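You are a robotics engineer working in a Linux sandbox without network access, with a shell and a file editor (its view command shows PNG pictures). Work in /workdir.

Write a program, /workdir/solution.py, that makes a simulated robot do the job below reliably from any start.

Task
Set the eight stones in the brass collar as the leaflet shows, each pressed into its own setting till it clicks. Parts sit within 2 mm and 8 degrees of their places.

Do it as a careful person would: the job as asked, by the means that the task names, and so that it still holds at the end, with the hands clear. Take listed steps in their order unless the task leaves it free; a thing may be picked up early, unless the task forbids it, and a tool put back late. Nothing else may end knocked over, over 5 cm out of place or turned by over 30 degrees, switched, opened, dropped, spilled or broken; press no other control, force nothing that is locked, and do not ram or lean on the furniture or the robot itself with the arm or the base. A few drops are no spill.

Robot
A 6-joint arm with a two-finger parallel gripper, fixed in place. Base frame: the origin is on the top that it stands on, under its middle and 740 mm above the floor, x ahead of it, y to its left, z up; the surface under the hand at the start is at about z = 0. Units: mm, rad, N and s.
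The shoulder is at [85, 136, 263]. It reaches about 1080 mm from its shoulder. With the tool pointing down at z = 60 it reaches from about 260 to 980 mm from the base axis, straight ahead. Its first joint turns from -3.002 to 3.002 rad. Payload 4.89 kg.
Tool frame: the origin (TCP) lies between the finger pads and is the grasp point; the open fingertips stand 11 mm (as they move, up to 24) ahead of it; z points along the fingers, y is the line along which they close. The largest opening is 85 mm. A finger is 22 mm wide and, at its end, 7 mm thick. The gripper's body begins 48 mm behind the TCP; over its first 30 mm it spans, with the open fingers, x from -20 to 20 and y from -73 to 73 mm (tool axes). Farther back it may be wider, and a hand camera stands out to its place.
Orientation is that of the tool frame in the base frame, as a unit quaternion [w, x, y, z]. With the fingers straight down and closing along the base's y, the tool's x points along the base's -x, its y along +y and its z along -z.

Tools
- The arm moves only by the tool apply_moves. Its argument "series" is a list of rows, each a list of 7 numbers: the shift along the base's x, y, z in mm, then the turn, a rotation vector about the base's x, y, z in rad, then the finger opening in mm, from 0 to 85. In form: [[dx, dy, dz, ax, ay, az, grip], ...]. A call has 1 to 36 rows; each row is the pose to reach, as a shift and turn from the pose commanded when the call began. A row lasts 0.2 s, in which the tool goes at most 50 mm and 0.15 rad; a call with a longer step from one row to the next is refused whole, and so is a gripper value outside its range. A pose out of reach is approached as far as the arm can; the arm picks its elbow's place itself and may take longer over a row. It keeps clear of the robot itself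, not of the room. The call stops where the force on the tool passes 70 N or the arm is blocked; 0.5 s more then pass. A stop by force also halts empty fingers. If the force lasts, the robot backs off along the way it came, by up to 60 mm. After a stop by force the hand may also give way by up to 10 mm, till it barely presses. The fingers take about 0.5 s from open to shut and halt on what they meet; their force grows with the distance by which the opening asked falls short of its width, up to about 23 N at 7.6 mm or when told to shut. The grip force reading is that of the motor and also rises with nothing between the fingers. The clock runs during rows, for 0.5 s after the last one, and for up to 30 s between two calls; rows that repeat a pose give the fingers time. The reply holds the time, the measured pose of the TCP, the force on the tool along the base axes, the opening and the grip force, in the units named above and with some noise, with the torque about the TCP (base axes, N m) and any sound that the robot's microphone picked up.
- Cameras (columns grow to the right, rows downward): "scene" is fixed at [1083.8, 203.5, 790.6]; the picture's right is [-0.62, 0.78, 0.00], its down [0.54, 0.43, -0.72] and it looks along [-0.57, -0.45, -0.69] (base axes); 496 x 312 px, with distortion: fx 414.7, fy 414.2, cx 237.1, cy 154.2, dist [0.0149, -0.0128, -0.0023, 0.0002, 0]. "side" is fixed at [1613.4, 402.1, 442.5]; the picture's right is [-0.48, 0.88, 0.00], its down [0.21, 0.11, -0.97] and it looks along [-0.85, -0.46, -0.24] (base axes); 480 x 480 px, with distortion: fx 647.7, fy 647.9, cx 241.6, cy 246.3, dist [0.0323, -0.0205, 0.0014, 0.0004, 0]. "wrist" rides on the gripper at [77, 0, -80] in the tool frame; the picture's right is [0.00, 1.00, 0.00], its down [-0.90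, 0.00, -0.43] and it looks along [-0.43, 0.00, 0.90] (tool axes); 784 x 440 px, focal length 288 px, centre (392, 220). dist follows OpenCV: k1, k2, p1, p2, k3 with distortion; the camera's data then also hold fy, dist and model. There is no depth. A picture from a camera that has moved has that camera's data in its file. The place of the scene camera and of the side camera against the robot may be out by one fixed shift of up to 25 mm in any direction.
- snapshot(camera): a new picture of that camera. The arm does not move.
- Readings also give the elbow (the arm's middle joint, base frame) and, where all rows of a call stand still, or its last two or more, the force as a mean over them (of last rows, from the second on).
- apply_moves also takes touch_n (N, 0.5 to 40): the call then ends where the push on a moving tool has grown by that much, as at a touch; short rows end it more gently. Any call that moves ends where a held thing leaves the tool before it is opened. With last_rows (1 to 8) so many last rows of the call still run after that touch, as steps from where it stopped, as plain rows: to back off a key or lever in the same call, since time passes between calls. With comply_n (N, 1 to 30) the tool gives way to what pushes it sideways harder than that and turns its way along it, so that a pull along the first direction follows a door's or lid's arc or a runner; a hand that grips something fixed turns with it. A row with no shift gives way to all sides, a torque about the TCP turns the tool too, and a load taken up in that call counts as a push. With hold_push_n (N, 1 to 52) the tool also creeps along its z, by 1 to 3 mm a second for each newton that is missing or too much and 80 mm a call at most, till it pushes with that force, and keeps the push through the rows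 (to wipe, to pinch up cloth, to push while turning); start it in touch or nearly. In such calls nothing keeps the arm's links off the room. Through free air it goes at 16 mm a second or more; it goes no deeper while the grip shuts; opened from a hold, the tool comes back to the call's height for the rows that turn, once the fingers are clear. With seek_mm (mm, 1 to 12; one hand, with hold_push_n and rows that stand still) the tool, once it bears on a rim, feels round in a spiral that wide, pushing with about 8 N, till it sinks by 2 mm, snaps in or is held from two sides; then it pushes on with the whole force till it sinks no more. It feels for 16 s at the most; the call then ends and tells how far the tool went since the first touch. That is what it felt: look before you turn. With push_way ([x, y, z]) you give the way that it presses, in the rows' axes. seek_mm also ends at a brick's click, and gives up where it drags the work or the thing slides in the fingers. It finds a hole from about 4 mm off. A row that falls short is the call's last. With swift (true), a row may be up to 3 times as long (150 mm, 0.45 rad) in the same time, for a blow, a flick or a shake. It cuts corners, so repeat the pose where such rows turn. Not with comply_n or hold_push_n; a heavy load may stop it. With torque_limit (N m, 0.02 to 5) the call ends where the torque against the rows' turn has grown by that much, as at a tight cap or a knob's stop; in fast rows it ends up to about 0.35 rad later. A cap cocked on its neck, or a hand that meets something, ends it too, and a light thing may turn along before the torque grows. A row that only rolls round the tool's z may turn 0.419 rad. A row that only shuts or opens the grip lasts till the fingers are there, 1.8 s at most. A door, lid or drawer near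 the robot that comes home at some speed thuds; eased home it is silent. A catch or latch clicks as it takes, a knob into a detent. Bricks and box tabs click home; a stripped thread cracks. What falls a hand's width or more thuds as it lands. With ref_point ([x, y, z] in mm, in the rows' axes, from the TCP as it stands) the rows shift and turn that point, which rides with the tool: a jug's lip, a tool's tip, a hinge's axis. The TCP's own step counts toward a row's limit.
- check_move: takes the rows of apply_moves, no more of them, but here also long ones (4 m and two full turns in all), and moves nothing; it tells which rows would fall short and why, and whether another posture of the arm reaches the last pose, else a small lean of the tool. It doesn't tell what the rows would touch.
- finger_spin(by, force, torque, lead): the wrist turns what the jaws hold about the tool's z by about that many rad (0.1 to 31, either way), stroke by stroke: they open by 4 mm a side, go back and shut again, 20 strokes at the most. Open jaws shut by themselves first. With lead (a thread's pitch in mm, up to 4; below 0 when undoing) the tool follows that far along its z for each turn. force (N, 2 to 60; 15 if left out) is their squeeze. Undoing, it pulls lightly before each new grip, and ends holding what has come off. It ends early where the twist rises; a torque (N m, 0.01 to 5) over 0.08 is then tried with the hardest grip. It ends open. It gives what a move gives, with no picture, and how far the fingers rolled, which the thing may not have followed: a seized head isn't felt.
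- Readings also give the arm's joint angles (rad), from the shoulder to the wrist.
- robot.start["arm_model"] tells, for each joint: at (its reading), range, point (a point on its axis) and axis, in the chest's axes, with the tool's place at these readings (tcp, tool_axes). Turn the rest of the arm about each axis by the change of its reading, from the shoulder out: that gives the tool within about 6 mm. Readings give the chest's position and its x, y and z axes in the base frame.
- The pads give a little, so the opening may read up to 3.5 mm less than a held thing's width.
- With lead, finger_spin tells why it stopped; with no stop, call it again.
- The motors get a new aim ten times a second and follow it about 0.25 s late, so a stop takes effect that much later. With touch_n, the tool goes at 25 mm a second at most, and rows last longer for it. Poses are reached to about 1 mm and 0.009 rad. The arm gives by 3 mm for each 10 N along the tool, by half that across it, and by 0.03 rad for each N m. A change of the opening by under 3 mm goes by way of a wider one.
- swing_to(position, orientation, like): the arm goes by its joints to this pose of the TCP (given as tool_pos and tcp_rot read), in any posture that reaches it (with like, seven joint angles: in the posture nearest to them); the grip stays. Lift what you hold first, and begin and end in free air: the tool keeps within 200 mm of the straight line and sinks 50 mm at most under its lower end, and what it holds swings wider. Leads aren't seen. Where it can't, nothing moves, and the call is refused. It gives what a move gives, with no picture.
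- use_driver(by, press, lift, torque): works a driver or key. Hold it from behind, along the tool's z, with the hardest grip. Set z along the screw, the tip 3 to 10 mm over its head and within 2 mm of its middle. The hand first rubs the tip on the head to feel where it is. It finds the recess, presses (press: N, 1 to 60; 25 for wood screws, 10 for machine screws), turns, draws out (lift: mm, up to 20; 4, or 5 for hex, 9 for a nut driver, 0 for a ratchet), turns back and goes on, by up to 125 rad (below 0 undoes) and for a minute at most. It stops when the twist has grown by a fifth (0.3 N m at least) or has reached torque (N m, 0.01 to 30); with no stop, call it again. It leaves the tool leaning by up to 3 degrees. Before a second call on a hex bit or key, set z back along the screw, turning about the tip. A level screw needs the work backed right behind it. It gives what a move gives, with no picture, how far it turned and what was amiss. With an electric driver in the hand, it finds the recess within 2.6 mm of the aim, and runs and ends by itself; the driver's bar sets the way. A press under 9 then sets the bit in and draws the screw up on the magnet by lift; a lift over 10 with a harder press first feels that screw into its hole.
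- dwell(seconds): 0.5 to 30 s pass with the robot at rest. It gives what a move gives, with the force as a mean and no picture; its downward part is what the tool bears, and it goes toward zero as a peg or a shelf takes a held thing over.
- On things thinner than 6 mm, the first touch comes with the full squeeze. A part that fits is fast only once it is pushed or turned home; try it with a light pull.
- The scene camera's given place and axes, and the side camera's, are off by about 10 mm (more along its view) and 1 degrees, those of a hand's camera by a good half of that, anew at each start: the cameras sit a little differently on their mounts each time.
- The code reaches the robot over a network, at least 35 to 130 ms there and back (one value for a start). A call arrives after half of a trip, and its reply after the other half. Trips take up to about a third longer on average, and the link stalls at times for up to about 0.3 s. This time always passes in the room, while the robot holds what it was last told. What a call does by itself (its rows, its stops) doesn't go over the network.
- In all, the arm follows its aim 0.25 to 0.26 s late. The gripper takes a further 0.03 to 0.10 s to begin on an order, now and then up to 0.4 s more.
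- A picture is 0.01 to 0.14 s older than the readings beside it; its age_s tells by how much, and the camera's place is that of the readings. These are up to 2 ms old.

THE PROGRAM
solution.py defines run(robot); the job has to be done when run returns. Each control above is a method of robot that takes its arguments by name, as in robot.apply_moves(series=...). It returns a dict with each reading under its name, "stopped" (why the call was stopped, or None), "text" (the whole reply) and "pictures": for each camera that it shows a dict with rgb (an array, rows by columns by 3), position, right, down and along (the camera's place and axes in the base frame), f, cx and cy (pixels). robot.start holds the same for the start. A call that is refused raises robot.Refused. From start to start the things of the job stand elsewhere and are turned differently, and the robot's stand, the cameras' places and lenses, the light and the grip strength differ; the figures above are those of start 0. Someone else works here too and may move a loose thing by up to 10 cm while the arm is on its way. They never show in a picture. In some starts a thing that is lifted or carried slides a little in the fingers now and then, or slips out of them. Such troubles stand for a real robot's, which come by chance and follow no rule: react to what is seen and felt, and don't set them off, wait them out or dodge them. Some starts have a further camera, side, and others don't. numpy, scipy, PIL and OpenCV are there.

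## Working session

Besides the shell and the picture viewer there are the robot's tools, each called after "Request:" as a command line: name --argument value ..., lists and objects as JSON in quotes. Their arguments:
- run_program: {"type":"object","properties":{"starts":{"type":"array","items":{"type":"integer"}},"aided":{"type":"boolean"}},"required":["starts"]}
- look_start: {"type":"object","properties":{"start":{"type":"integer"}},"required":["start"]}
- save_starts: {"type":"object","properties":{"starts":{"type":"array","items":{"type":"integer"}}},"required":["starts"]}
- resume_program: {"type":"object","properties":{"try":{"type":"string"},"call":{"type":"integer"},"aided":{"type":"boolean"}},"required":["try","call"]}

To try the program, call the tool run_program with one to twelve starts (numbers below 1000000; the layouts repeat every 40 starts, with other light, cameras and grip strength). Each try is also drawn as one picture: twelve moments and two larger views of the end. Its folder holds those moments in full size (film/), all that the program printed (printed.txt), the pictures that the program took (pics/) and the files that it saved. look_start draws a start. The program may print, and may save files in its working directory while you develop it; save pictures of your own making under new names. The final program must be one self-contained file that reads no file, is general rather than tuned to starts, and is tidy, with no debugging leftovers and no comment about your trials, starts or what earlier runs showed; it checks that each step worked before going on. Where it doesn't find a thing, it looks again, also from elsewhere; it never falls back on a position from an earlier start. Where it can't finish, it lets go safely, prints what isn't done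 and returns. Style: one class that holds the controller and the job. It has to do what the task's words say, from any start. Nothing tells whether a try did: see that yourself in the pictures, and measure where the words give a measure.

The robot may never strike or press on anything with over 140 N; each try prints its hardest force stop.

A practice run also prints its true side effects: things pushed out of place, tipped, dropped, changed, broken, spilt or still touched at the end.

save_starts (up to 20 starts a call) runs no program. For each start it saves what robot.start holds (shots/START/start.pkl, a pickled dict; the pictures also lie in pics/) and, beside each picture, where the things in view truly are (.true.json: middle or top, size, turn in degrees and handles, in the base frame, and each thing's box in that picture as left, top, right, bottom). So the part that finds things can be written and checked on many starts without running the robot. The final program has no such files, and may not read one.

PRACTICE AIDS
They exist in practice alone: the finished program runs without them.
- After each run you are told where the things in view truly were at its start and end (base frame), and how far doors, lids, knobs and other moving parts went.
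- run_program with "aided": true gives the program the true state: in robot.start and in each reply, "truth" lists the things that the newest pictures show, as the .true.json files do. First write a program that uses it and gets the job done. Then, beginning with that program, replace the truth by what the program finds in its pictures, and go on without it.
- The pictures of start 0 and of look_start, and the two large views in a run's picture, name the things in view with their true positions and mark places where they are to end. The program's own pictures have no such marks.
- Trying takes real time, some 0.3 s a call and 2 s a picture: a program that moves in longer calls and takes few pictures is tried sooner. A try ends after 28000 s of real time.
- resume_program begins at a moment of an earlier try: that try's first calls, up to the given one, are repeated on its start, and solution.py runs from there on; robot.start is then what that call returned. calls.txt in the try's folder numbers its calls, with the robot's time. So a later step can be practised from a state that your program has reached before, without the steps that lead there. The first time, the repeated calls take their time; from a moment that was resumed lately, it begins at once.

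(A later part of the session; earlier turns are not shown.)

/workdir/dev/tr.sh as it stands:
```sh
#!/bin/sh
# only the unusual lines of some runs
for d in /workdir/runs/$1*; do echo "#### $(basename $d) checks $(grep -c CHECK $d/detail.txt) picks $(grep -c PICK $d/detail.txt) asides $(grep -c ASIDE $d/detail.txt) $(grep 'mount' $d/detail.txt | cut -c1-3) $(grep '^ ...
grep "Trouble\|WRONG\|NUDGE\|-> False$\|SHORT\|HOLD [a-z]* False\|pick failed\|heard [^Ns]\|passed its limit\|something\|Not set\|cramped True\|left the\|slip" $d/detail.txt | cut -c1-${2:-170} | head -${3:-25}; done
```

Request:
run_program --starts '[236,238,241,252,268,269,270,271,242,245,250,253]' --aided true

```text
start 236: the program ran to its end; ended at 426 s after 430 calls; force stops 0; side effects: none; picture: runs/030_start236/film.png
truly, at the start (base frame, mm): oval turquoise stone middle [878.0, -352.0, 7.0], turned 61.0 degrees; teardrop amber stone middle [128.0, -338.0, 11.0], turned 161.0 degrees; six-sided coral stone middle [196.0, -317.0, 11.0], turned 64.0 degrees; six-sided coral stone middle [619.0, -354.0, 11.0], turned -77.0 degrees; square lapis stone middle [615.0, -154.0, 7.0], turned 7.0 degrees; square lapis stone middle [307.0, -369.0, 7.0], turned -95.0 degrees; round jade stone middle [684.0, -112.0, 7.0], turned -140.0 degrees; round jade stone middle [289.0, -83.0, 7.0], turned -141.0 degrees; leaflet middle [506.0, -579.0, 133.0], turned -177.0 degrees; brass collar middle [450.0, -302.0, 17.0], turned 180.0 degrees; stone tray middle [160.0, -302.0, 5.0], turned -174.0 degrees; stone tray middle [684.0, -301.0, 5.0], turned -180.0 degrees
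truly, at the end (base frame, mm): oval turquoise stone middle [450.0, -256.0, 23.0], turned 180.0 degrees; teardrop amber stone middle [450.0, -213.0, 23.0], turned -179.0 degrees; six-sided coral stone middle [487.0, -268.0, 23.0], turned -60.0 degrees; six-sided coral stone middle [412.0, -268.0, 23.0], turned -120.0 degrees; square lapis stone middle [386.0, -292.0, 23.0], turned -180.0 degrees; square lapis stone middle [514.0, -292.0, 23.0], turned -180.0 degrees; round jade stone middle [525.0, -321.0, 23.0], turned -130.0 degrees; round jade stone middle [375.0, -321.0, 23.0], turned 94.0 degrees; brass collar middle [450.0, -302.0, 17.0], turned -180.0 degrees; stone tray middle [684.0, -301.0, 5.0], turned -180.0 degrees; leaflet middle [506.0, -579.0, 133.0], turned -177.0 degrees; stone tray middle [160.0, -302.0, 5.0], turned -174.0 degrees
All eight stones are set.
END t 425.4 clicks 8 looks 51

start 238: the program ran to its end; ended at 354 s after 385 calls; force stops 0; side effects: none; picture: runs/030_start238/film.png
truly, at the start (base frame, mm): oval turquoise stone middle [437.0, -100.0, 7.0], turned 89.0 degrees; teardrop amber stone middle [454.0, -607.0, 7.0], turned 83.0 degrees; six-sided coral stone middle [70.0, -674.0, 7.0], turned -115.0 degrees; six-sided coral stone middle [412.0, -297.0, 7.0], turned 152.0 degrees; square lapis stone middle [353.0, -308.0, 7.0], turned -44.0 degrees; square lapis stone middle [274.0, -747.0, 11.0], turned -30.0 degrees; round jade stone middle [128.0, -342.0, 7.0], turned 56.0 degrees; round jade stone middle [216.0, -595.0, 7.0], turned -153.0 degrees; leaflet middle [576.0, -337.0, 133.0], turned -91.0 degrees; pack of polishing cloths middle [665.0, -20.0, 45.0], turned -93.0 degrees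; stone tray middle [290.0, -190.0, 5.0], turned -90.0 degrees; brass collar middle [302.0, -450.0, 17.0], turned -90.0 degrees
truly, at the end (base frame, mm): oval turquoise stone middle [255.0, -450.0, 23.0], turned -90.0 degrees; teardrop amber stone middle [212.0, -450.0, 23.0], turned -89.0 degrees; six-sided coral stone middle [268.0, -413.0, 23.0], turned -90.0 degrees; six-sided coral stone middle [268.0, -487.0, 23.0], turned -89.0 degrees; square lapis stone middle [292.0, -386.0, 23.0], turned 180.0 degrees; square lapis stone middle [292.0, -514.0, 23.0], turned 90.0 degrees; round jade stone middle [321.0, -525.0, 23.0], turned -31.0 degrees; round jade stone middle [321.0, -374.0, 23.0], turned -60.0 degrees; brass collar middle [302.0, -450.0, 17.0], turned -90.0 degrees; leaflet middle [576.0, -337.0, 133.0], turned -91.0 degrees; stone tray middle [290.0, -190.0, 5.0], turned -90.0 degrees; stone tray middle [334.0, -750.0, 5.0], turned -107.0 degrees
All eight stones are set.
END t 353.8 clicks 8 looks 43

start 241: the program ran to its end; ended at 378 s after 422 calls; force stops 0; side effects: none; picture: runs/030_start241/film.png
truly, at the start (base frame, mm): oval turquoise stone middle [96.0, -640.0, 7.0], turned 69.0 degrees; teardrop amber stone middle [109.0, -358.0, 7.0], turned 17.0 degrees; six-sided coral stone middle [309.0, -127.0, 7.0], turned 74.0 degrees; six-sided coral stone middle [69.0, -812.0, 7.0], turned 167.0 degrees; square lapis stone middle [325.0, -715.0, 7.0], turned 140.0 degrees; square lapis stone middle [282.0, -261.0, 7.0], turned -4.0 degrees; round jade stone middle [222.0, -788.0, 11.0], turned -38.0 degrees; round jade stone middle [42.0, -320.0, 7.0], turned -95.0 degrees
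truly, at the end (base frame, mm): oval turquoise stone middle [193.0, -500.0, 23.0], turned 90.0 degrees; teardrop amber stone middle [236.0, -499.0, 23.0], turned 90.0 degrees; six-sided coral stone middle [181.0, -462.0, 23.0], turned 151.0 degrees; six-sided coral stone middle [181.0, -537.0, 23.0], turned 90.0 degrees; square lapis stone middle [157.0, -564.0, 23.0], turned 180.0 degrees; square lapis stone middle [157.0, -436.0, 23.0], turned -89.0 degrees; round jade stone middle [128.0, -424.0, 23.0], turned 119.0 degrees; round jade stone middle [128.0, -575.0, 23.0], turned 7.0 degrees; brass collar middle [147.0, -500.0, 17.0], turned 90.0 degrees; leaflet middle [-130.0, -541.0, 133.0], turned 94.0 degrees; stone tray middle [160.0, -760.0, 5.0], turned 90.0 degrees; stone tray middle [160.0, -240.0, 5.0], turned 90.0 degrees
All eight stones are set.
END t 377.5 clicks 8 looks 49

start 252: the program ran to its end; ended at 570 s after 632 calls; force stops 0; side effects: none; picture: runs/030_start252/film.png
truly, at the start (base frame, mm): oval turquoise stone middle [85.0, -779.0, 11.0], turned 110.0 degrees; teardrop amber stone middle [255.0, -404.0, 7.0], turned 127.0 degrees; six-sided coral stone middle [261.0, -504.0, 7.0], turned 87.0 degrees; six-sided coral stone middle [-10.0, -868.0, 7.0], turned 156.0 degrees; square lapis stone middle [156.0, -634.0, 7.0], turned -63.0 degrees; square lapis stone middle [26.0, -358.0, 7.0], turned 16.0 degrees; round jade stone middle [231.0, -658.0, 7.0], turned -121.0 degrees; round jade stone middle [246.0, -249.0, 7.0], turned -50.0 degrees
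truly, at the end (base frame, mm): oval turquoise stone middle [145.0, -501.0, 23.0], turned 89.0 degrees; teardrop amber stone middle [188.0, -500.0, 23.0], turned 91.0 degrees; six-sided coral stone middle [132.0, -538.0, 23.0], turned -30.0 degrees; six-sided coral stone middle [132.0, -463.0, 23.0], turned 150.0 degrees; square lapis stone middle [109.0, -565.0, 23.0], turned 90.0 degrees; square lapis stone middle [108.0, -437.0, 23.0], turned 1.0 degrees; round jade stone middle [80.0, -576.0, 23.0], turned -95.0 degrees; round jade stone middle [79.0, -425.0, 23.0], turned -143.0 degrees; brass collar middle [98.0, -501.0, 17.0], turned 90.0 degrees; leaflet middle [-150.0, -461.0, 133.0], turned 83.0 degrees; stone tray middle [110.0, -240.0, 5.0], turned 90.0 degrees; stone tray middle [104.0, -761.0, 5.0], turned 88.0 degrees
All eight stones are set.
END t 569.7 clicks 8 looks 82

start 268: the program ran to its end; ended at 310 s after 350 calls; force stops 0; side effects: none; picture: runs/030_start268/film.png
truly, at the start (base frame, mm): oval turquoise stone middle [332.0, -720.0, 7.0], turned -117.0 degrees; teardrop amber stone middle [269.0, -328.0, 7.0], turned -178.0 degrees; six-sided coral stone middle [348.0, -190.0, 7.0], turned -78.0 degrees; six-sided coral stone middle [250.0, -889.0, 7.0], turned 46.0 degrees; square lapis stone middle [377.0, -594.0, 7.0], turned -114.0 degrees; square lapis stone middle [327.0, -504.0, 7.0], turned -80.0 degrees; round jade stone middle [304.0, -557.0, 7.0], turned 120.0 degrees; round jade stone middle [291.0, -600.0, 7.0], turned -91.0 degrees
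truly, at the end (base frame, mm): oval turquoise stone middle [194.0, -501.0, 23.0], turned -89.0 degrees; teardrop amber stone middle [237.0, -500.0, 23.0], turned 90.0 degrees; six-sided coral stone middle [182.0, -538.0, 23.0], turned 29.0 degrees; six-sided coral stone middle [182.0, -463.0, 23.0], turned 150.0 degrees; square lapis stone middle [158.0, -565.0, 23.0], turned 90.0 degrees; square lapis stone middle [158.0, -437.0, 23.0], turned -179.0 degrees; round jade stone middle [129.0, -426.0, 23.0], turned 13.0 degrees; round jade stone middle [129.0, -576.0, 23.0], turned -46.0 degrees; brass collar middle [148.0, -501.0, 17.0], turned 90.0 degrees; stone tray middle [160.0, -240.0, 5.0], turned 90.0 degrees; stone tray middle [160.0, -760.0, 5.0], turned 90.0 degrees; leaflet middle [-166.0, -482.0, 133.0], turned 91.0 degrees
All eight stones are set.
END t 309.5 clicks 8 looks 43

start 269: the program ran to its end; ended at 613 s after 633 calls; force stops 0; side effects: none; picture: runs/030_start269/film.png
truly, at the start (base frame, mm): oval turquoise stone middle [221.0, -660.0, 7.0], turned 157.0 degrees; teardrop amber stone middle [38.0, -350.0, 7.0], turned -69.0 degrees; six-sided coral stone middle [364.0, -256.0, 7.0], turned 42.0 degrees; six-sided coral stone middle [186.0, -918.0, 7.0], turned 92.0 degrees; square lapis stone middle [362.0, -745.0, 7.0], turned -61.0 degrees; square lapis stone middle [190.0, -361.0, 7.0], turned -138.0 degrees; round jade stone middle [238.0, -813.0, 7.0], turned 135.0 degrees; round jade stone middle [139.0, -248.0, 11.0], turned 29.0 degrees; stone tray middle [98.0, -215.0, 5.0], turned 100.0 degrees
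truly, at the end (base frame, mm): oval turquoise stone middle [194.0, -499.0, 23.0], turned 90.0 degrees; teardrop amber stone middle [237.0, -500.0, 23.0], turned 90.0 degrees; six-sided coral stone middle [181.0, -537.0, 23.0], turned -150.0 degrees; six-sided coral stone middle [181.0, -462.0, 23.0], turned 29.0 degrees; square lapis stone middle [158.0, -563.0, 23.0], turned 90.0 degrees; square lapis stone middle [158.0, -435.0, 23.0], turned 90.0 degrees; round jade stone middle [129.0, -424.0, 23.0], turned 34.0 degrees; round jade stone middle [128.0, -575.0, 23.0], turned 111.0 degrees; brass collar middle [147.0, -499.0, 17.0], turned 90.0 degrees; leaflet middle [-123.0, -536.0, 133.0], turned 94.0 degrees; stone tray middle [125.0, -746.0, 5.0], turned 87.0 degrees; stone tray middle [98.0, -214.0, 5.0], turned 100.0 degrees
All eight stones are set.
END t 613.3 clicks 8 looks 80

start 270: the program ran to its end; ended at 438 s after 498 calls; force stops 0; side effects: none; picture: runs/030_start270/film.png
truly, at the start (base frame, mm): oval turquoise stone middle [502.0, -478.0, 7.0], turned -117.0 degrees; teardrop amber stone middle [357.0, -107.0, 7.0], turned -100.0 degrees; six-sided coral stone middle [479.0, 45.0, 7.0], turned 56.0 degrees; six-sided coral stone middle [510.0, -393.0, 7.0], turned 99.0 degrees; square lapis stone middle [550.0, -349.0, 9.0], turned -101.0 degrees; square lapis stone middle [284.0, -84.0, 11.0], turned 163.0 degrees; round jade stone middle [654.0, -254.0, 7.0], turned 126.0 degrees; round jade stone middle [314.0, -127.0, 7.0], turned 128.0 degrees; leaflet middle [216.0, -434.0, 133.0], turned 136.0 degrees; brass collar middle [458.0, -249.0, 17.0], turned 135.0 degrees
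truly, at the end (base frame, mm): oval turquoise stone middle [491.0, -217.0, 23.0], turned -44.0 degrees; teardrop amber stone middle [522.0, -186.0, 23.0], turned 137.0 degrees; six-sided coral stone middle [456.0, -199.0, 23.0], turned 75.0 degrees; six-sided coral stone middle [508.0, -252.0, 23.0], turned 135.0 degrees; square lapis stone middle [420.0, -197.0, 23.0], turned 135.0 degrees; square lapis stone middle [511.0, -288.0, 23.0], turned 135.0 degrees; round jade stone middle [392.0, -209.0, 23.0], turned 30.0 degrees; round jade stone middle [498.0, -316.0, 23.0], turned -172.0 degrees; brass collar middle [458.0, -250.0, 17.0], turned 135.0 degrees; stone tray middle [651.0, -424.0, 5.0], turned 135.0 degrees; leaflet middle [216.0, -434.0, 133.0], turned 136.0 degrees; stone tray middle [251.0, -26.0, 5.0], turned 136.0 degrees
All eight stones are set.
END t 438.1 clicks 8 looks 56

start 271: the program ran to its end; ended at 608 s after 594 calls; force stops 0; side effects: none; picture: runs/030_start271/film.png
truly, at the start (base frame, mm): oval turquoise stone middle [632.0, -196.0, 7.0], turned -52.0 degrees; teardrop amber stone middle [263.0, -216.0, 11.0], turned 135.0 degrees; six-sided coral stone middle [329.0, 62.0, 7.0], turned 73.0 degrees; six-sided coral stone middle [726.0, -132.0, 11.0], turned -180.0 degrees; square lapis stone middle [791.0, 91.0, 7.0], turned -110.0 degrees; square lapis stone middle [182.0, -36.0, 7.0], turned 84.0 degrees; round jade stone middle [788.0, -93.0, 11.0], turned 119.0 degrees; round jade stone middle [229.0, -77.0, 7.0], turned -75.0 degrees; brass collar middle [500.0, -152.0, 17.0], turned 180.0 degrees; stone tray middle [787.0, -150.0, 5.0], turned -165.0 degrees
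truly, at the end (base frame, mm): oval turquoise stone middle [499.0, -106.0, 23.0], turned 0.0 degrees; teardrop amber stone middle [500.0, -63.0, 23.0], turned 179.0 degrees; six-sided coral stone middle [462.0, -118.0, 23.0], turned 0.0 degrees; six-sided coral stone middle [537.0, -118.0, 23.0], turned 179.0 degrees; square lapis stone middle [435.0, -141.0, 23.0], turned 180.0 degrees; square lapis stone middle [563.0, -142.0, 23.0], turned -1.0 degrees; round jade stone middle [575.0, -171.0, 23.0], turned -29.0 degrees; round jade stone middle [424.0, -170.0, 23.0], turned -134.0 degrees; brass collar middle [499.0, -152.0, 17.0], turned 180.0 degrees; leaflet middle [417.0, -427.0, 133.0], turned 171.0 degrees; stone tray middle [206.0, -164.0, 5.0], turned -176.0 degrees; stone tray middle [787.0, -150.0, 5.0], turned -165.0 degrees
All eight stones are set.
END t 608.2 clicks 8 looks 75

start 242: the program ran to its end; ended at 382 s after 432 calls; force stops 0; side effects: none; picture: runs/030_start242/film.png
truly, at the start (base frame, mm): oval turquoise stone middle [806.0, 448.0, 7.0], turned 19.0 degrees; teardrop amber stone middle [479.0, -22.0, 7.0], turned 70.0 degrees; six-sided coral stone middle [384.0, -53.0, 11.0], turned -68.0 degrees; six-sided coral stone middle [674.0, 218.0, 11.0], turned -161.0 degrees; square lapis stone middle [766.0, 154.0, 7.0], turned -49.0 degrees; square lapis stone middle [529.0, -79.0, 7.0], turned 111.0 degrees; round jade stone middle [881.0, 259.0, 7.0], turned 121.0 degrees; round jade stone middle [281.0, 121.0, 7.0], turned -65.0 degrees; brass collar middle [532.0, 104.0, 17.0], turned -135.0 degrees; stone tray middle [727.0, 257.0, 5.0], turned -125.0 degrees
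truly, at the end (base frame, mm): oval turquoise stone middle [499.0, 137.0, 23.0], turned 46.0 degrees; teardrop amber stone middle [468.0, 167.0, 23.0], turned -135.0 degrees; six-sided coral stone middle [534.0, 154.0, 23.0], turned -76.0 degrees; six-sided coral stone middle [481.0, 101.0, 23.0], turned 165.0 degrees; square lapis stone middle [479.0, 66.0, 23.0], turned -134.0 degrees; square lapis stone middle [570.0, 156.0, 23.0], turned -136.0 degrees; round jade stone middle [491.0, 37.0, 23.0], turned 20.0 degrees; round jade stone middle [598.0, 144.0, 23.0], turned -78.0 degrees; brass collar middle [532.0, 104.0, 17.0], turned -135.0 degrees; stone tray middle [727.0, 257.0, 5.0], turned -125.0 degrees; stone tray middle [341.0, -90.0, 5.0], turned -131.0 degrees; leaflet middle [804.0, -18.0, 133.0], turned -138.0 degrees
All eight stones are set.
END t 382.3 clicks 8 looks 46

start 245: the program ran to its end; ended at 503 s after 573 calls; force stops 0; side effects: none; picture: runs/030_start245/film.png
truly, at the start (base frame, mm): oval turquoise stone middle [197.0, -719.0, 7.0], turned 127.0 degrees; teardrop amber stone middle [10.0, -363.0, 11.0], turned -93.0 degrees; six-sided coral stone middle [277.0, -313.0, 7.0], turned 23.0 degrees; six-sided coral stone middle [409.0, -598.0, 11.0], turned 135.0 degrees; square lapis stone middle [451.0, -844.0, 7.0], turned 126.0 degrees; square lapis stone middle [33.0, -480.0, 7.0], turned 11.0 degrees; round jade stone middle [259.0, -802.0, 7.0], turned -62.0 degrees; round jade stone middle [-60.0, -518.0, 7.0], turned -175.0 degrees; leaflet middle [32.0, -806.0, 133.0], turned 136.0 degrees
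truly, at the end (base frame, mm): oval turquoise stone middle [208.0, -499.0, 23.0], turned 136.0 degrees; teardrop amber stone middle [239.0, -469.0, 23.0], turned 133.0 degrees; six-sided coral stone middle [173.0, -482.0, 23.0], turned 76.0 degrees; six-sided coral stone middle [226.0, -534.0, 23.0], turned 14.0 degrees; square lapis stone middle [228.0, -570.0, 23.0], turned 134.0 degrees; square lapis stone middle [138.0, -479.0, 23.0], turned -135.0 degrees; round jade stone middle [216.0, -598.0, 23.0], turned -60.0 degrees; round jade stone middle [109.0, -492.0, 23.0], turned -167.0 degrees; brass collar middle [176.0, -532.0, 17.0], turned 135.0 degrees; stone tray middle [395.0, -612.0, 5.0], turned 155.0 degrees; stone tray middle [-9.0, -316.0, 5.0], turned 151.0 degrees; leaflet middle [32.0, -806.0, 133.0], turned 136.0 degrees
All eight stones are set.
END t 502.9 clicks 8 looks 62

start 250: the program ran to its end; ended at 384 s after 419 calls; force stops 0; side effects: none; picture: runs/030_start250/film.png
truly, at the start (base frame, mm): oval turquoise stone middle [761.0, -551.0, 7.0], turned 123.0 degrees; teardrop amber stone middle [432.0, -22.0, 7.0], turned 2.0 degrees; six-sided coral stone middle [508.0, -66.0, 7.0], turned -41.0 degrees; six-sided coral stone middle [478.0, -423.0, 7.0], turned 62.0 degrees; square lapis stone middle [619.0, -99.0, 7.0], turned 97.0 degrees; square lapis stone middle [222.0, -185.0, 7.0], turned 87.0 degrees; round jade stone middle [652.0, -186.0, 7.0], turned -3.0 degrees; round jade stone middle [391.0, 44.0, 7.0], turned 5.0 degrees; brass collar middle [458.0, -249.0, 17.0], turned 135.0 degrees; leaflet middle [218.0, -438.0, 133.0], turned 129.0 degrees; stone tray middle [651.0, -424.0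, 5.0], turned 135.0 degrees; stone tray middle [283.0, -57.0, 5.0], turned 135.0 degrees
truly, at the end (base frame, mm): oval turquoise stone middle [491.0, -217.0, 23.0], turned 135.0 degrees; teardrop amber stone middle [521.0, -186.0, 23.0], turned 135.0 degrees; six-sided coral stone middle [508.0, -252.0, 23.0], turned 135.0 degrees; six-sided coral stone middle [455.0, -200.0, 23.0], turned 75.0 degrees; square lapis stone middle [420.0, -197.0, 23.0], turned 45.0 degrees; square lapis stone middle [511.0, -288.0, 23.0], turned -135.0 degrees; round jade stone middle [391.0, -210.0, 23.0], turned -96.0 degrees; round jade stone middle [498.0, -316.0, 23.0], turned 95.0 degrees; brass collar middle [458.0, -250.0, 17.0], turned 135.0 degrees; stone tray middle [651.0, -424.0, 5.0], turned 135.0 degrees; stone tray middle [283.0, -57.0, 5.0], turned 135.0 degrees; leaflet middle [218.0, -438.0, 133.0], turned 129.0 degrees
All eight stones are set.
END t 383.8 clicks 8 looks 47

start 253: the program ran to its end; ended at 352 s after 377 calls; force stops 0; side effects: none; picture: runs/030_start253/film.png
truly, at the start (base frame, mm): oval turquoise stone middle [691.0, -39.0, 7.0], turned 68.0 degrees; teardrop amber stone middle [274.0, -254.0, 11.0], turned -3.0 degrees; six-sided coral stone middle [336.0, -362.0, 7.0], turned 57.0 degrees; six-sided coral stone middle [632.0, -301.0, 7.0], turned -171.0 degrees; square lapis stone middle [500.0, -59.0, 7.0], turned 66.0 degrees; square lapis stone middle [176.0, -92.0, 7.0], turned 155.0 degrees; round jade stone middle [691.0, -349.0, 7.0], turned 18.0 degrees; round jade stone middle [130.0, -310.0, 7.0], turned 9.0 degrees; leaflet middle [464.0, -525.0, 133.0], turned 178.0 degrees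; stone tray middle [249.0, -219.0, 5.0], turned 180.0 degrees; brass collar middle [500.0, -252.0, 17.0], turned 180.0 degrees
truly, at the end (base frame, mm): oval turquoise stone middle [501.0, -206.0, 23.0], turned -177.0 degrees; teardrop amber stone middle [501.0, -163.0, 23.0], turned -180.0 degrees; six-sided coral stone middle [538.0, -219.0, 23.0], turned -121.0 degrees; six-sided coral stone middle [463.0, -219.0, 23.0], turned 0.0 degrees; square lapis stone middle [437.0, -242.0, 23.0], turned 0.0 degrees; square lapis stone middle [565.0, -242.0, 23.0], turned 89.0 degrees; round jade stone middle [425.0, -271.0, 23.0], turned -91.0 degrees; round jade stone middle [576.0, -271.0, 23.0], turned 112.0 degrees; brass collar middle [501.0, -253.0, 17.0], turned 180.0 degrees; leaflet middle [464.0, -525.0, 133.0], turned 178.0 degrees; stone tray middle [760.0, -240.0, 5.0], turned -180.0 degrees; stone tray middle [249.0, -219.0, 5.0], turned 180.0 degrees
All eight stones are set.
END t 352.2 clicks 8 looks 47
```

```bash
cd /workdir && sh dev/tr.sh 030 170 22 | grep -v "heard None stop stopped in row [0-9]*: the held"
```

```text
#### 030_start236 checks 3 picks 10 asides 2 10  ] 215.0 [
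#### 030_start238 checks 0 picks 8 asides 0 10  ] 215.0 [
#### 030_start241 checks 2 picks 10 asides 2 10  ] 215.0 [
#### 030_start242 checks 0 picks 9 asides 1 10  ] 215.0 [
#### 030_start245 checks 0 picks 14 asides 5 10  ] 215.0 [
      HOLD amber False moved [ 2.99  0.18 -0.  ] turn -0.1 q 0.40
Trouble: stopped in row 9: the held thing left the tool
#### 030_start250 checks 0 picks 9 asides 1 10  ] 215.0 [
#### 030_start252 checks 1 picks 17 asides 1 10  ] 215.0 [
      pick failed: op 26.1 width 29.6 off [ 0.39 -0.93  2.6 ]
Trouble: the grip on the turquoise stone failed
      pick failed: op 26.9 width 29.6 off [-0.83  0.25  2.28]
Trouble: the grip on the turquoise stone failed
   t=99.0 NUDGE
      pick failed: op 25.5 width 29.6 off [ 0.67 -0.74  2.57]
Trouble: the grip on the turquoise stone failed
Trouble while getting the hand free: stopped in row 3: the held thing left the tool
      pick failed: op 26.5 width 29.6 off [0.53 0.5  2.2 ]
Trouble: the grip on the turquoise stone failed
Trouble while getting the hand free: stopped in row 3: the held thing left the tool
      pick failed: op 19.5 width 21.7 off [-0.08 -1.51  2.29]
Trouble: the grip on the amber stone failed
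      pick failed: op 16.5 width 19.5 off [ 0.3  -0.1   0.41]
Trouble: the grip on the lapis stone failed
      pick failed: op 14.1 width 19.5 off [ 0.08 -0.73  3.44]
Trouble: the grip on the lapis stone failed
Trouble while getting the hand free: stopped in row 2: the held thing left the tool
   t=393.9 NUDGE
#### 030_start253 checks 0 picks 9 asides 1 10  ] 215.0 [
#### 030_start268 checks 1 picks 8 asides 0 10  ] 215.0 [
#### 030_start269 checks 4 picks 16 asides 8 10  ] 215.0 [
Trouble: stopped in row 15: the held thing left the tool
      refit turquoise n=2 [211.0 -557.4 28.2 yaw -127.1 tilt 170.4] q 0.91 (free z 14.0 tilt 170 q 0.91) | err [ 0.3  0.4 -2.2] tilt 10 WRONG
      refit turquoise n=3 [210.9 -557.1 28.3 yaw -127.1 tilt 171.6] q 0.42 (free z 14.3 tilt 172 q 0.42) | err [ 0.3  0.6 -2.1] tilt 10 WRONG
      refit turquoise n=3 [107.2 -504.4 38.6 yaw 82.3 tilt 91.8] q 0.01 (free z 18.9 tilt 92 q 0.01) | err [-24.3   9.8  12.4] tilt 180 WRONG
Trouble: the turquoise stone is no longer where it was
      HOLD amber False moved [4.   0.09 0.  ] turn -0.7 q 0.19
Trouble: there is no way to the neck form
#### 030_start270 checks 0 picks 11 asides 3 10  ] 215.0 [
#### 030_start271 checks 0 picks 16 asides 6 10  ] 215.0 [
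Trouble: stopped in row 1: the held thing left the tool
   t=93.2 heard pop stop  z 44.2 F [-0.2, 0.8, -0.2] op 39.2
Trouble: stopped in row 12: the held thing left the tool
Trouble: stopped in row 3: the held thing left the tool
```

```bash
cd /workdir && grep -v "steer\|look #\|CHECK\|MEASURE\|WAY" runs/030_start252/detail.txt | cut -c1-170 | sed -n 2,100p
```

```text
leaflet [-56.5 -476.3 0.3 yaw -97.5 tilt 0.0] 215.0 [-24.0 -154.0 0.0 yaw -7.5 tilt 0.0] [('coral', [-10.0, -869.0], 0.64), ('turquoise', [83.0, -782.0], 0.71), ('lapis',
== t=39.4 turquoise clicks 0
      refit turquoise n=2 [79.0 -777.1 40.3 yaw -3.3 tilt 0.0] q 0.00 (free z 39.1 tilt 4 q 0.00) | err [-66.  -30.1  35.8] tilt 0
      refit turquoise n=2 [145.1 -746.8 4.0 yaw 139.6 tilt 0.0] q 0.96 (free z 4.5 tilt 1 q 0.96) | err [ 0.1  0.2 -0.5] tilt 0
      grasps 240 best cost 3.6 ready True open 8.0 lean 0 0.8s
      refit turquoise n=3 [145.1 -746.9 4.0 yaw 139.7 tilt 0.0] q 0.89 (free z 4.4 tilt 1 q 0.89) | err [ 0.1  0.1 -0.5] tilt 0
      grasps 240 best cost 5.3 ready True open 5.0 lean 0 0.8s
   t=60.7 PICK cost 5.3 ready True cramped False lean 0 tilt 0
        grip 26.1 -> 26.1 z 34.3 F [-0.24  1.06  4.28]
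      pick failed: op 26.1 width 29.6 off [ 0.39 -0.93  2.6 ]
Trouble: the grip on the turquoise stone failed
== t=68.5 turquoise clicks 0
      refit turquoise n=2 [145.6 -747.6 4.0 yaw 139.6 tilt 0.0] q 0.92 (free z 4.6 tilt 1 q 0.94) | err [-0.4 -0.6 -0.5] tilt 0
      grasps 239 best cost 6.9 ready True open 5.0 lean 0 0.9s
      refit turquoise n=3 [145.5 -747.6 4.0 yaw 139.6 tilt 0.0] q 0.93 (free z 4.5 tilt 1 q 0.94) | err [-0.5 -0.6 -0.5] tilt 0
      grasps 239 best cost 3.5 ready True open 8.0 lean 0 0.9s
   t=81.6 PICK cost 3.5 ready True cramped False lean 0 tilt 0
        grip 26.1 -> 26.9 z 34.0 F [0.12 0.47 3.54]
      pick failed: op 26.9 width 29.6 off [-0.83  0.25  2.28]
Trouble: the grip on the turquoise stone failed
== t=91.0 turquoise clicks 0
      refit turquoise n=2 [144.7 -747.0 4.0 yaw 139.0 tilt 0.0] q 0.91 (free z 4.6 tilt 1 q 0.88) | err [-0.3  0.  -0.5] tilt 0
      grasps 240 best cost 10.4 ready True open 8.0 lean 0 1.0s
      refit turquoise n=3 [144.7 -747.0 4.0 yaw 139.2 tilt 0.0] q 0.90 (free z 4.9 tilt 0 q 0.88) | err [-0.3 -0.  -0.5] tilt 0
      grasps 240 best cost 10.3 ready True open 8.0 lean 0 1.0s
   t=99.0 NUDGE
== t=110.5 turquoise clicks 0
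      refit turquoise n=2 [128.5 -731.7 4.0 yaw 143.3 tilt 0.0] q 0.91 (free z 4.8 tilt 0 q 0.89) | err [-0.5 -0.7 -0.5] tilt 0
      grasps 251 best cost 0.1 ready True open 8.0 lean 0 0.3s
      refit turquoise n=3 [128.5 -731.7 4.0 yaw 143.4 tilt 0.0] q 0.91 (free z 4.8 tilt 0 q 0.88) | err [-0.5 -0.7 -0.5] tilt 0
      grasps 251 best cost 0.0 ready True open 8.0 lean 0 0.3s
   t=117.9 PICK cost 0.0 ready True cramped False lean 0 tilt 0
        grip 26.1 -> 25.5 z 34.3 F [0.11 0.79 4.06]
      pick failed: op 25.5 width 29.6 off [ 0.67 -0.74  2.57]
Trouble: the grip on the turquoise stone failed
   t=124.5 heard None stop stopped in row 3: the held thing left the tool; the commande z 43.2 F [0.3, -0.5, -0.2] op 26.3
Trouble while getting the hand free: stopped in row 3: the held thing left the tool
== t=125.6 turquoise clicks 0
      refit turquoise n=2 [128.6 -732.1 4.0 yaw 143.2 tilt 0.0] q 0.89 (free z 4.9 tilt 0 q 0.89) | err [-0.4 -0.1 -0.5] tilt 0
      grasps 251 best cost 1.6 ready True open 8.0 lean 0 0.4s
      refit turquoise n=3 [128.7 -732.1 4.0 yaw 143.4 tilt 0.0] q 0.90 (free z 4.5 tilt 1 q 0.89) | err [-0.3 -0.1 -0.5] tilt 0
      grasps 251 best cost 0.0 ready True open 8.0 lean 0 0.4s
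   t=137.7 PICK cost 0.0 ready True cramped False lean 0 tilt 0
        grip 26.1 -> 26.5 z 33.9 F [-0.17  1.21  3.72]
      pick failed: op 26.5 width 29.6 off [0.53 0.5  2.2 ]
Trouble: the grip on the turquoise stone failed
   t=145.8 heard None stop stopped in row 3: the held thing left the tool; the commande z 42.8 F [-0.3, 0.2, 0.5] op 25.8
Trouble while getting the hand free: stopped in row 3: the held thing left the tool
== t=146.9 turquoise clicks 0
      refit turquoise n=2 [128.7 -732.3 4.0 yaw 143.1 tilt 0.0] q 0.97 (free z 4.4 tilt 1 q 0.97) | err [-0.3 -0.3 -0.5] tilt 0
      grasps 251 best cost 10.1 ready True open 8.0 lean 0 0.5s
      refit turquoise n=3 [128.6 -732.3 4.0 yaw 143.4 tilt 0.0] q 0.94 (free z 4.3 tilt 1 q 0.94) | err [-0.4 -0.3 -0.5] tilt 0
      grasps 251 best cost 10.0 ready True open 8.0 lean 0 0.5s
   t=154.9 PICK cost 10.0 ready True cramped False lean 0 tilt 0
        grip 26.1 -> 29.9 z 31.6 F [-0.13 -0.05  0.01]
        grip 17.9 -> 29.9 z 31.6 F [-0.1   0.19  0.23]
   t=168.0 held [ 0.09  0.   27.59] op 29.9 width 29.6
      HOLD turquoise True moved [-0.26  0.14  0.  ] turn -0.3 q 0.77
      collar [97.2 -500.3 16.7 yaw -90.1 tilt 0.0] moved [[-0.3, 0.1], [-0.3, 0.1], [-0.3, 0.1]]
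   t=180.5 heard snap stop  z 46.4 F [0.6, 0.4, 1.3] op 29.9
        grip 39.6 -> 39.7 z 42.6 F [0.1  0.07 0.34]
== t=183.1 amber clicks 1
      refit amber n=2 [255.1 -405.0 0.0 yaw -52.2 tilt 0.0] q 0.90 (free z 0.7 tilt 1 q 0.91) | err [ 0.1 -1.  -0.5] tilt 0
      grasps 234 best cost 0.4 ready True open 8.0 lean 0 0.4s
      refit amber n=3 [255.0 -405.0 0.0 yaw -52.4 tilt 0.0] q 0.82 (free z 0.6 tilt 1 q 0.86) | err [ 0.  -1.  -0.5] tilt 0
      grasps 234 best cost 0.0 ready True open 8.0 lean 0 0.5s
   t=192.9 PICK cost 0.0 ready True cramped False lean 0 tilt 0
        grip 18.2 -> 21.0 z 29.2 F [0.05 0.8  3.01]
        grip 9.0 -> 19.5 z 30.5 F [0.03 1.15 6.16]
      pick failed: op 19.5 width 21.7 off [-0.08 -1.51  2.29]
Trouble: the grip on the amber stone failed
        grip 24.5 -> 24.9 z 32.1 F [-0.18  0.26  0.66]
== t=203.2 amber clicks 1
      refit amber n=2 [255.3 -405.0 0.0 yaw -53.4 tilt 0.0] q 0.96 (free z 1.1 tilt 1 q 0.94) | err [ 0.3 -0.  -0.5] tilt 0
      grasps 233 best cost 3.6 ready True open 8.0 lean 0 0.4s
      refit amber n=3 [255.2 -405.1 0.0 yaw -53.9 tilt 0.0] q 0.93 (free z 1.0 tilt 0 q 0.88) | err [ 0.2 -0.1 -0.5] tilt 0
      grasps 233 best cost 2.0 ready True open 8.0 lean 0 0.4s
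   t=215.9 PICK cost 2.0 ready True cramped False lean 0 tilt 0
        grip 18.2 -> 22.0 z 28.1 F [-0.13 -0.1   0.03]
        grip 10.0 -> 22.0 z 28.2 F [-0.04 -0.14  0.27]
   t=223.4 held [ 3.26 -0.   28.19] op 22.0 width 21.7
      HOLD amber True moved [ 0.36 -0.23 -0.  ] turn 0.1 q 0.37
      collar [96.6 -500.5 16.7 yaw -90.1 tilt 0.0] moved [[-0.6, -0.3], [-0.7, -0.2], [-0.5, -0.2]]
   t=234.5 heard snap stop  z 47.5 F [0.9, 0.8, 1.4] op 22.0
        grip 31.7 -> 31.4 z 45.1 F [ 0.24  0.22 -0.15]
== t=237.1 coral clicks 2
      refit coral n=2 [260.6 -504.6 0.0 yaw 27.4 tilt 0.0] q 0.53 (free z 0.2 tilt 1 q 0.54) | err [-0.4 -0.6 -0.5] tilt 0
      grasps 228 best cost 0.1 ready True open 8.0 lean 0 0.4s
      refit coral n=3 [260.6 -504.6 0.0 yaw 27.3 tilt 0.0] q 0.53 (free z 0.1 tilt 2 q 0.57) | err [-0.4 -0.6 -0.5] tilt 0
      grasps 228 best cost 0.1 ready True open 8.0 lean 0 0.4s
   t=254.9 PICK cost 0.1 ready True cramped False lean 0 tilt 0
        grip 20.1 -> 23.7 z 27.9 F [-0.03  0.12  0.29]
        grip 11.7 -> 23.7 z 27.9 F [ 0.27 -0.17  0.08]
   t=265.2 held [-0.78  0.   27.88] op 23.7 width 23.6
      HOLD coral True moved [-0.28 -0.15 -0.  ] turn -0.5 q 0.71
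      collar [96.9 -501.0 16.7 yaw -90.2 tilt 0.0] moved [[0.2, -0.5], [0.2, -0.5], [0.3, -0.5]]
   t=276.9 heard snap stop  z 47.1 F [-1.3, 0.1, 0.7] op 23.7
        grip 33.6 -> 34.2 z 44.5 F [ 0.14  0.1  -0.19]
== t=279.5 coral clicks 3
```

```bash
cd /workdir && head -14 runs/030_start252/detail.txt | cut -c1-200 | tail -3; awk '/t=154.9 PICK/,/== t=237/' runs/030_start252/detail.txt | grep "steer\|grip \|snap\|look" | cut -c1-150; awk '/== t=279.5/,0' runs/030_start252/detail.txt | grep -v "steer\|look #\|CHECK\|MEASURE\|WAY\|grasps\|collar"  | cut -c1-150 | head -70
```

```text
leaflet [-56.5 -476.3 0.3 yaw -97.5 tilt 0.0] 215.0 [-24.0 -154.0 0.0 yaw -7.5 tilt 0.0] [('coral', [-10.0, -869.0], 0.64), ('turquoise', [83.0, -782.0], 0.71), ('lapis', [154.0, -636.0], 0.64), ('jad
== t=39.4 turquoise clicks 0
    look #10 t=44.3 look_at/inspect tool [ 143.44 -781.96   79.83]
        grip 26.1 -> 29.9 z 31.6 F [-0.13 -0.05  0.01]
        grip 17.9 -> 29.9 z 31.6 F [-0.1   0.19  0.23]
    look #32 t=172.7 insert/set_stone tool [ 146.71 -505.3    54.71]
        steer off [-0.24  0.37  5.26] aim [-0.73 -1.15  5.69] F [-0.3  0.5 -0.5]
        steer off [-1.64  0.57  3.96] aim [-0.61 -1.33  4.69] F [ 0.3 -0.7  0.3]
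        steer off [-0.94 -0.13  2.76] aim [ 0.21 -1.61  3.69] F [ 1.  -0.1 -0.1]
        steer off [ 0.46 -0.53  1.76] aim [ 0.68 -1.55  2.69] F [0.7 0.2 0.7]
        steer off [-0.24  0.47  1.96] aim [ 0.68 -1.55  1.69] F [ 0.8  0.3 -0.7]
        steer off [-0.34  0.17  0.66] aim [ 0.68 -1.55  0.69] F [ 0.4 -0.4  1.1]
   t=180.5 heard snap stop  z 46.4 F [0.6, 0.4, 1.3] op 29.9
        steer off [-0.14  0.37 -0.54] aim [ 0.68 -1.55 -0.31] F [0.6 0.4 1.3]
        grip 39.6 -> 39.7 z 42.6 F [0.1  0.07 0.34]
    look #33 t=186.4 look_at/inspect tool [ 314.85 -401.26   73.77]
    look #34 t=188.8 look_at/look_aslant tool [ 222.92 -405.16   57.48]
    look #35 t=192.9 approach/set_stone tool [ 250.64 -405.95   52.94]
        grip 18.2 -> 21.0 z 29.2 F [0.05 0.8  3.01]
        grip 9.0 -> 19.5 z 30.5 F [0.03 1.15 6.16]
Trouble: the grip on the amber stone failed
        grip 24.5 -> 24.9 z 32.1 F [-0.18  0.26  0.66]
    look #36 t=205.5 look_at/inspect tool [ 301.53 -368.21   77.8 ]
    look #37 t=207.7 look_at/look_aslant tool [ 230.31 -425.54   53.59]
    look #38 t=215.9 approach/set_stone tool [ 249.54 -407.35   53.5 ]
        grip 18.2 -> 22.0 z 28.1 F [-0.13 -0.1   0.03]
        grip 10.0 -> 22.0 z 28.2 F [-0.04 -0.14  0.27]
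    look #39 t=227.4 insert/set_stone tool [ 181.93 -499.84   52.56]
        steer off [0.17 0.5  6.42] aim [-0.08 -0.2   5.5 ] F [-0.2 -0.3 -1.2]
        steer off [0.17 0.4  6.52] aim [-0.17 -0.45  4.5 ] F [ 0.4 -0.9 -0.1]
        steer off [0.17 0.5  6.52] aim [-0.25 -0.65  3.5 ] F [-0.3 -0.1 -0.2]
        steer off [-0.33 -0.    4.82] aim [-0.34 -0.9   2.5 ] F [-0.6  0.4  0.1]
        steer off [-0.13  0.1   3.62] aim [-0.17 -0.9   1.5 ] F [-0.6  0.1  0. ]
        steer off [-0.33 -0.1   2.12] aim [-0.17 -0.9   0.5 ] F [ 0.4  0.7 -0.2]
        steer off [-0.23  0.1   1.12] aim [-0.01 -0.85 -0.5 ] F [ 0.7 -1.   0.4]
   t=234.5 heard snap stop  z 47.5 F [0.9, 0.8, 1.4] op 22.0
        steer off [ 0.27 -0.2   0.22] aim [-0.01 -0.85 -1.5 ] F [0.9 0.8 1.4]
        grip 31.7 -> 31.4 z 45.1 F [ 0.24  0.22 -0.15]
== t=279.5 coral clicks 3
      refit coral n=2 [-9.9 -868.9 -0.0 yaw 35.7 tilt 0.0] q 0.93 (free z -0.3 tilt 3 q 0.96) | err [ 0.1 -0.9 -0.5] tilt 0
      refit coral n=3 [-10.0 -869.0 -0.0 yaw 35.7 tilt 0.0] q 0.92 (free z -0.2 tilt 1 q 0.92) | err [-0.  -1.  -0.5] tilt 0
   t=289.1 PICK cost 1.9 ready True cramped False lean 0 tilt 0
        grip 20.1 -> 23.6 z 27.8 F [ 0.04  0.17 -0.02]
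        grip 11.6 -> 23.6 z 27.8 F [ 0.12 -0.03  0.11]
   t=298.2 held [-0.55  0.   27.84] op 23.6 width 23.6
      HOLD coral True moved [-0.34 -0.04 -0.  ] turn 0.3 q 0.68
   t=312.3 heard snap stop  z 47.0 F [1.1, -0.8, 0.2] op 23.6
        grip 33.6 -> 34.0 z 44.4 F [ 0.03 -0.22 -0.15]
== t=314.8 lapis clicks 4
      refit lapis n=2 [26.2 -358.1 0.0 yaw 15.7 tilt 0.0] q 0.96 (free z 0.3 tilt 1 q 0.93) | err [ 0.2 -0.1 -0.5] tilt 0
      refit lapis n=3 [26.2 -358.1 0.0 yaw 15.8 tilt 0.0] q 0.96 (free z 0.9 tilt 2 q 0.96) | err [ 0.2 -0.1 -0.5] tilt 0
   t=324.6 PICK cost 13.8 ready False cramped False lean 17 tilt 0
        grip 16.0 -> 20.0 z 28.2 F [-0.01 -0.1   0.13]
        grip 8.0 -> 20.0 z 28.2 F [-0.03 -0.05  0.23]
   t=334.1 held [-4.    0.   28.25] op 20.0 width 19.5
   t=334.1 ASIDE
   t=339.4 heard None stop stopped in row 5: the force on the tool changed by as much a z 49.9 F [-0.9, -0.3, -0.6] op 20.0
        grip 32.0 -> 31.5 z 47.1 F [-0.3   0.22 -0.09]
      aside lean 17
== t=342.0 lapis clicks 4
      refit lapis n=2 [85.1 -500.9 19.2 yaw 45.6 tilt 0.0] q 0.60 (free z 21.4 tilt 2 q 0.91) | err [ 0.1 -0.9 -0.3] tilt 0
      refit lapis n=3 [84.0 -500.8 21.7 yaw 45.8 tilt 0.0] q 0.96 (free z 21.7 tilt 0 q 0.94) | err [-1.  -0.8  2.2] tilt 0
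   t=350.0 PICK cost 0.2 ready True cramped False lean 0 tilt 0
        grip 16.0 -> 16.5 z 50.5 F [ 0.1  -0.19 -0.15]
      pick failed: op 16.5 width 19.5 off [ 0.3  -0.1   0.41]
Trouble: the grip on the lapis stone failed
== t=357.2 lapis clicks 4
      refit lapis n=2 [85.1 -500.8 19.2 yaw 45.2 tilt 0.0] q 0.78 (free z 21.3 tilt 0 q 0.99) | err [ 0.1 -0.8 -0.3] tilt 0
      refit lapis n=3 [85.1 -500.8 19.2 yaw 45.5 tilt 0.0] q 0.81 (free z 20.6 tilt 0 q 0.90) | err [ 0.1 -0.8 -0.3] tilt 0
   t=371.4 PICK cost 0.2 ready True cramped False lean 0 tilt 0
        grip 16.0 -> 17.9 z 49.5 F [0.33 0.65 3.86]
        grip 12.5 -> 14.1 z 51.0 F [1.07 0.34 9.3 ]
      pick failed: op 14.1 width 19.5 off [ 0.08 -0.73  3.44]
Trouble: the grip on the lapis stone failed
   t=382.1 heard None stop stopped in row 2: the held thing left the tool; the commande z 60.0 F [0.3, 0.6, -0.1] op 15.5
Trouble while getting the hand free: stopped in row 2: the held thing left the tool
== t=382.9 lapis clicks 4
      refit lapis n=2 [85.0 -500.6 19.2 yaw 45.6 tilt 0.0] q 0.83 (free z 21.5 tilt 1 q 0.99) | err [-0.  -0.6 -0.3] tilt 0
      refit lapis n=3 [85.1 -500.7 19.2 yaw 45.0 tilt 0.0] q 0.77 (free z 20.8 tilt 0 q 0.94) | err [ 0.1 -0.7 -0.3] tilt 0
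   t=393.9 NUDGE
   t=402.6 heard None stop stopped in row 8: the force on the tool changed by as much a z 49.6 F [-0.3, 0.0, -0.4] op 0.2
== t=403.9 lapis clicks 4
      refit lapis n=2 [84.3 -483.6 19.2 yaw 44.5 tilt 0.0] q 0.83 (free z 20.7 tilt 3 q 0.83) | err [-0.7 -0.6 -0.3] tilt 0
      refit lapis n=3 [84.4 -483.7 19.2 yaw 44.4 tilt 0.0] q 0.81 (free z 20.8 tilt 1 q 0.81) | err [-0.6 -0.7 -0.3] tilt 0
   t=411.5 PICK cost 0.2 ready True cramped False lean 0 tilt 0
        grip 16.0 -> 20.0 z 47.4 F [0.06 0.02 0.2 ]
        grip 8.0 -> 20.0 z 47.4 F [ 0.03  0.06 -0.14]
   t=418.2 held [ 0.87  0.   28.2 ] op 20.0 width 19.5
      HOLD lapis True moved [-0.35  0.03 -0.  ] turn 0.5 q 0.71
   t=429.6 heard snap stop  z 47.3 F [-0.3, 0.3, -0.6] op 20.0
        grip 29.5 -> 30.0 z 44.7 F [-0.11  0.21  0.13]
== t=432.1 lapis clicks 5
      refit lapis n=2 [155.8 -634.2 -0.0 yaw 26.7 tilt 0.0] q 0.76 (free z -0.6 tilt 2 q 0.77) | err [-0.2 -0.2 -0.5] tilt 0
      refit lapis n=3 [155.8 -634.2 -0.0 yaw 26.7 tilt 0.0] q 0.76 (free z -0.2 tilt 1 q 0.76) | err [-0.2 -0.2 -0.5] tilt 0
   t=448.5 PICK cost 0.2 ready True cramped False lean 0 tilt 0
        grip 16.0 -> 20.0 z 28.1 F [-0.12  0.12  0.09]
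        grip 8.0 -> 20.0 z 28.1 F [-0.02  0.17  0.04]
   t=459.9 held [-0.83 -0.   28.08] op 20.0 width 19.5
      HOLD lapis True moved [-0.43  0.29 -0.  ] turn -0.0 q 0.91
   t=477.5 heard snap stop  z 47.0 F [-0.8, -0.5, 0.8] op 20.0
        grip 29.5 -> 30.0 z 44.6 F [-0.27  0.2   0.47]
== t=480.0 jade clicks 6
      refit jade n=2 [230.5 -659.0 -0.0 yaw 2.2 tilt 0.0] q 0.96 (free z -0.5 tilt 1 q 0.98) | err [-0.5 -1.  -0.5] tilt 0
      refit jade n=3 [230.5 -659.0 -0.0 yaw -2.8 tilt 0.0] q 0.97 (free z -0.7 tilt 1 q 0.99) | err [-0.5 -1.  -0.5] tilt 0
   t=488.6 PICK cost 0.1 ready True cramped False lean 0 tilt 0
        grip 14.1 -> 16.1 z 29.9 F [-0.08  0.69  2.43]
   t=498.8 heard None stop stopped in row 2: the held thing left the tool; the commande z 35.9 F [-0.1, 0.4, 0.9] op 13.4
      pick failed: op 13.4 width 17.6 off [ 0.12 -1.07  4.8 ]
```

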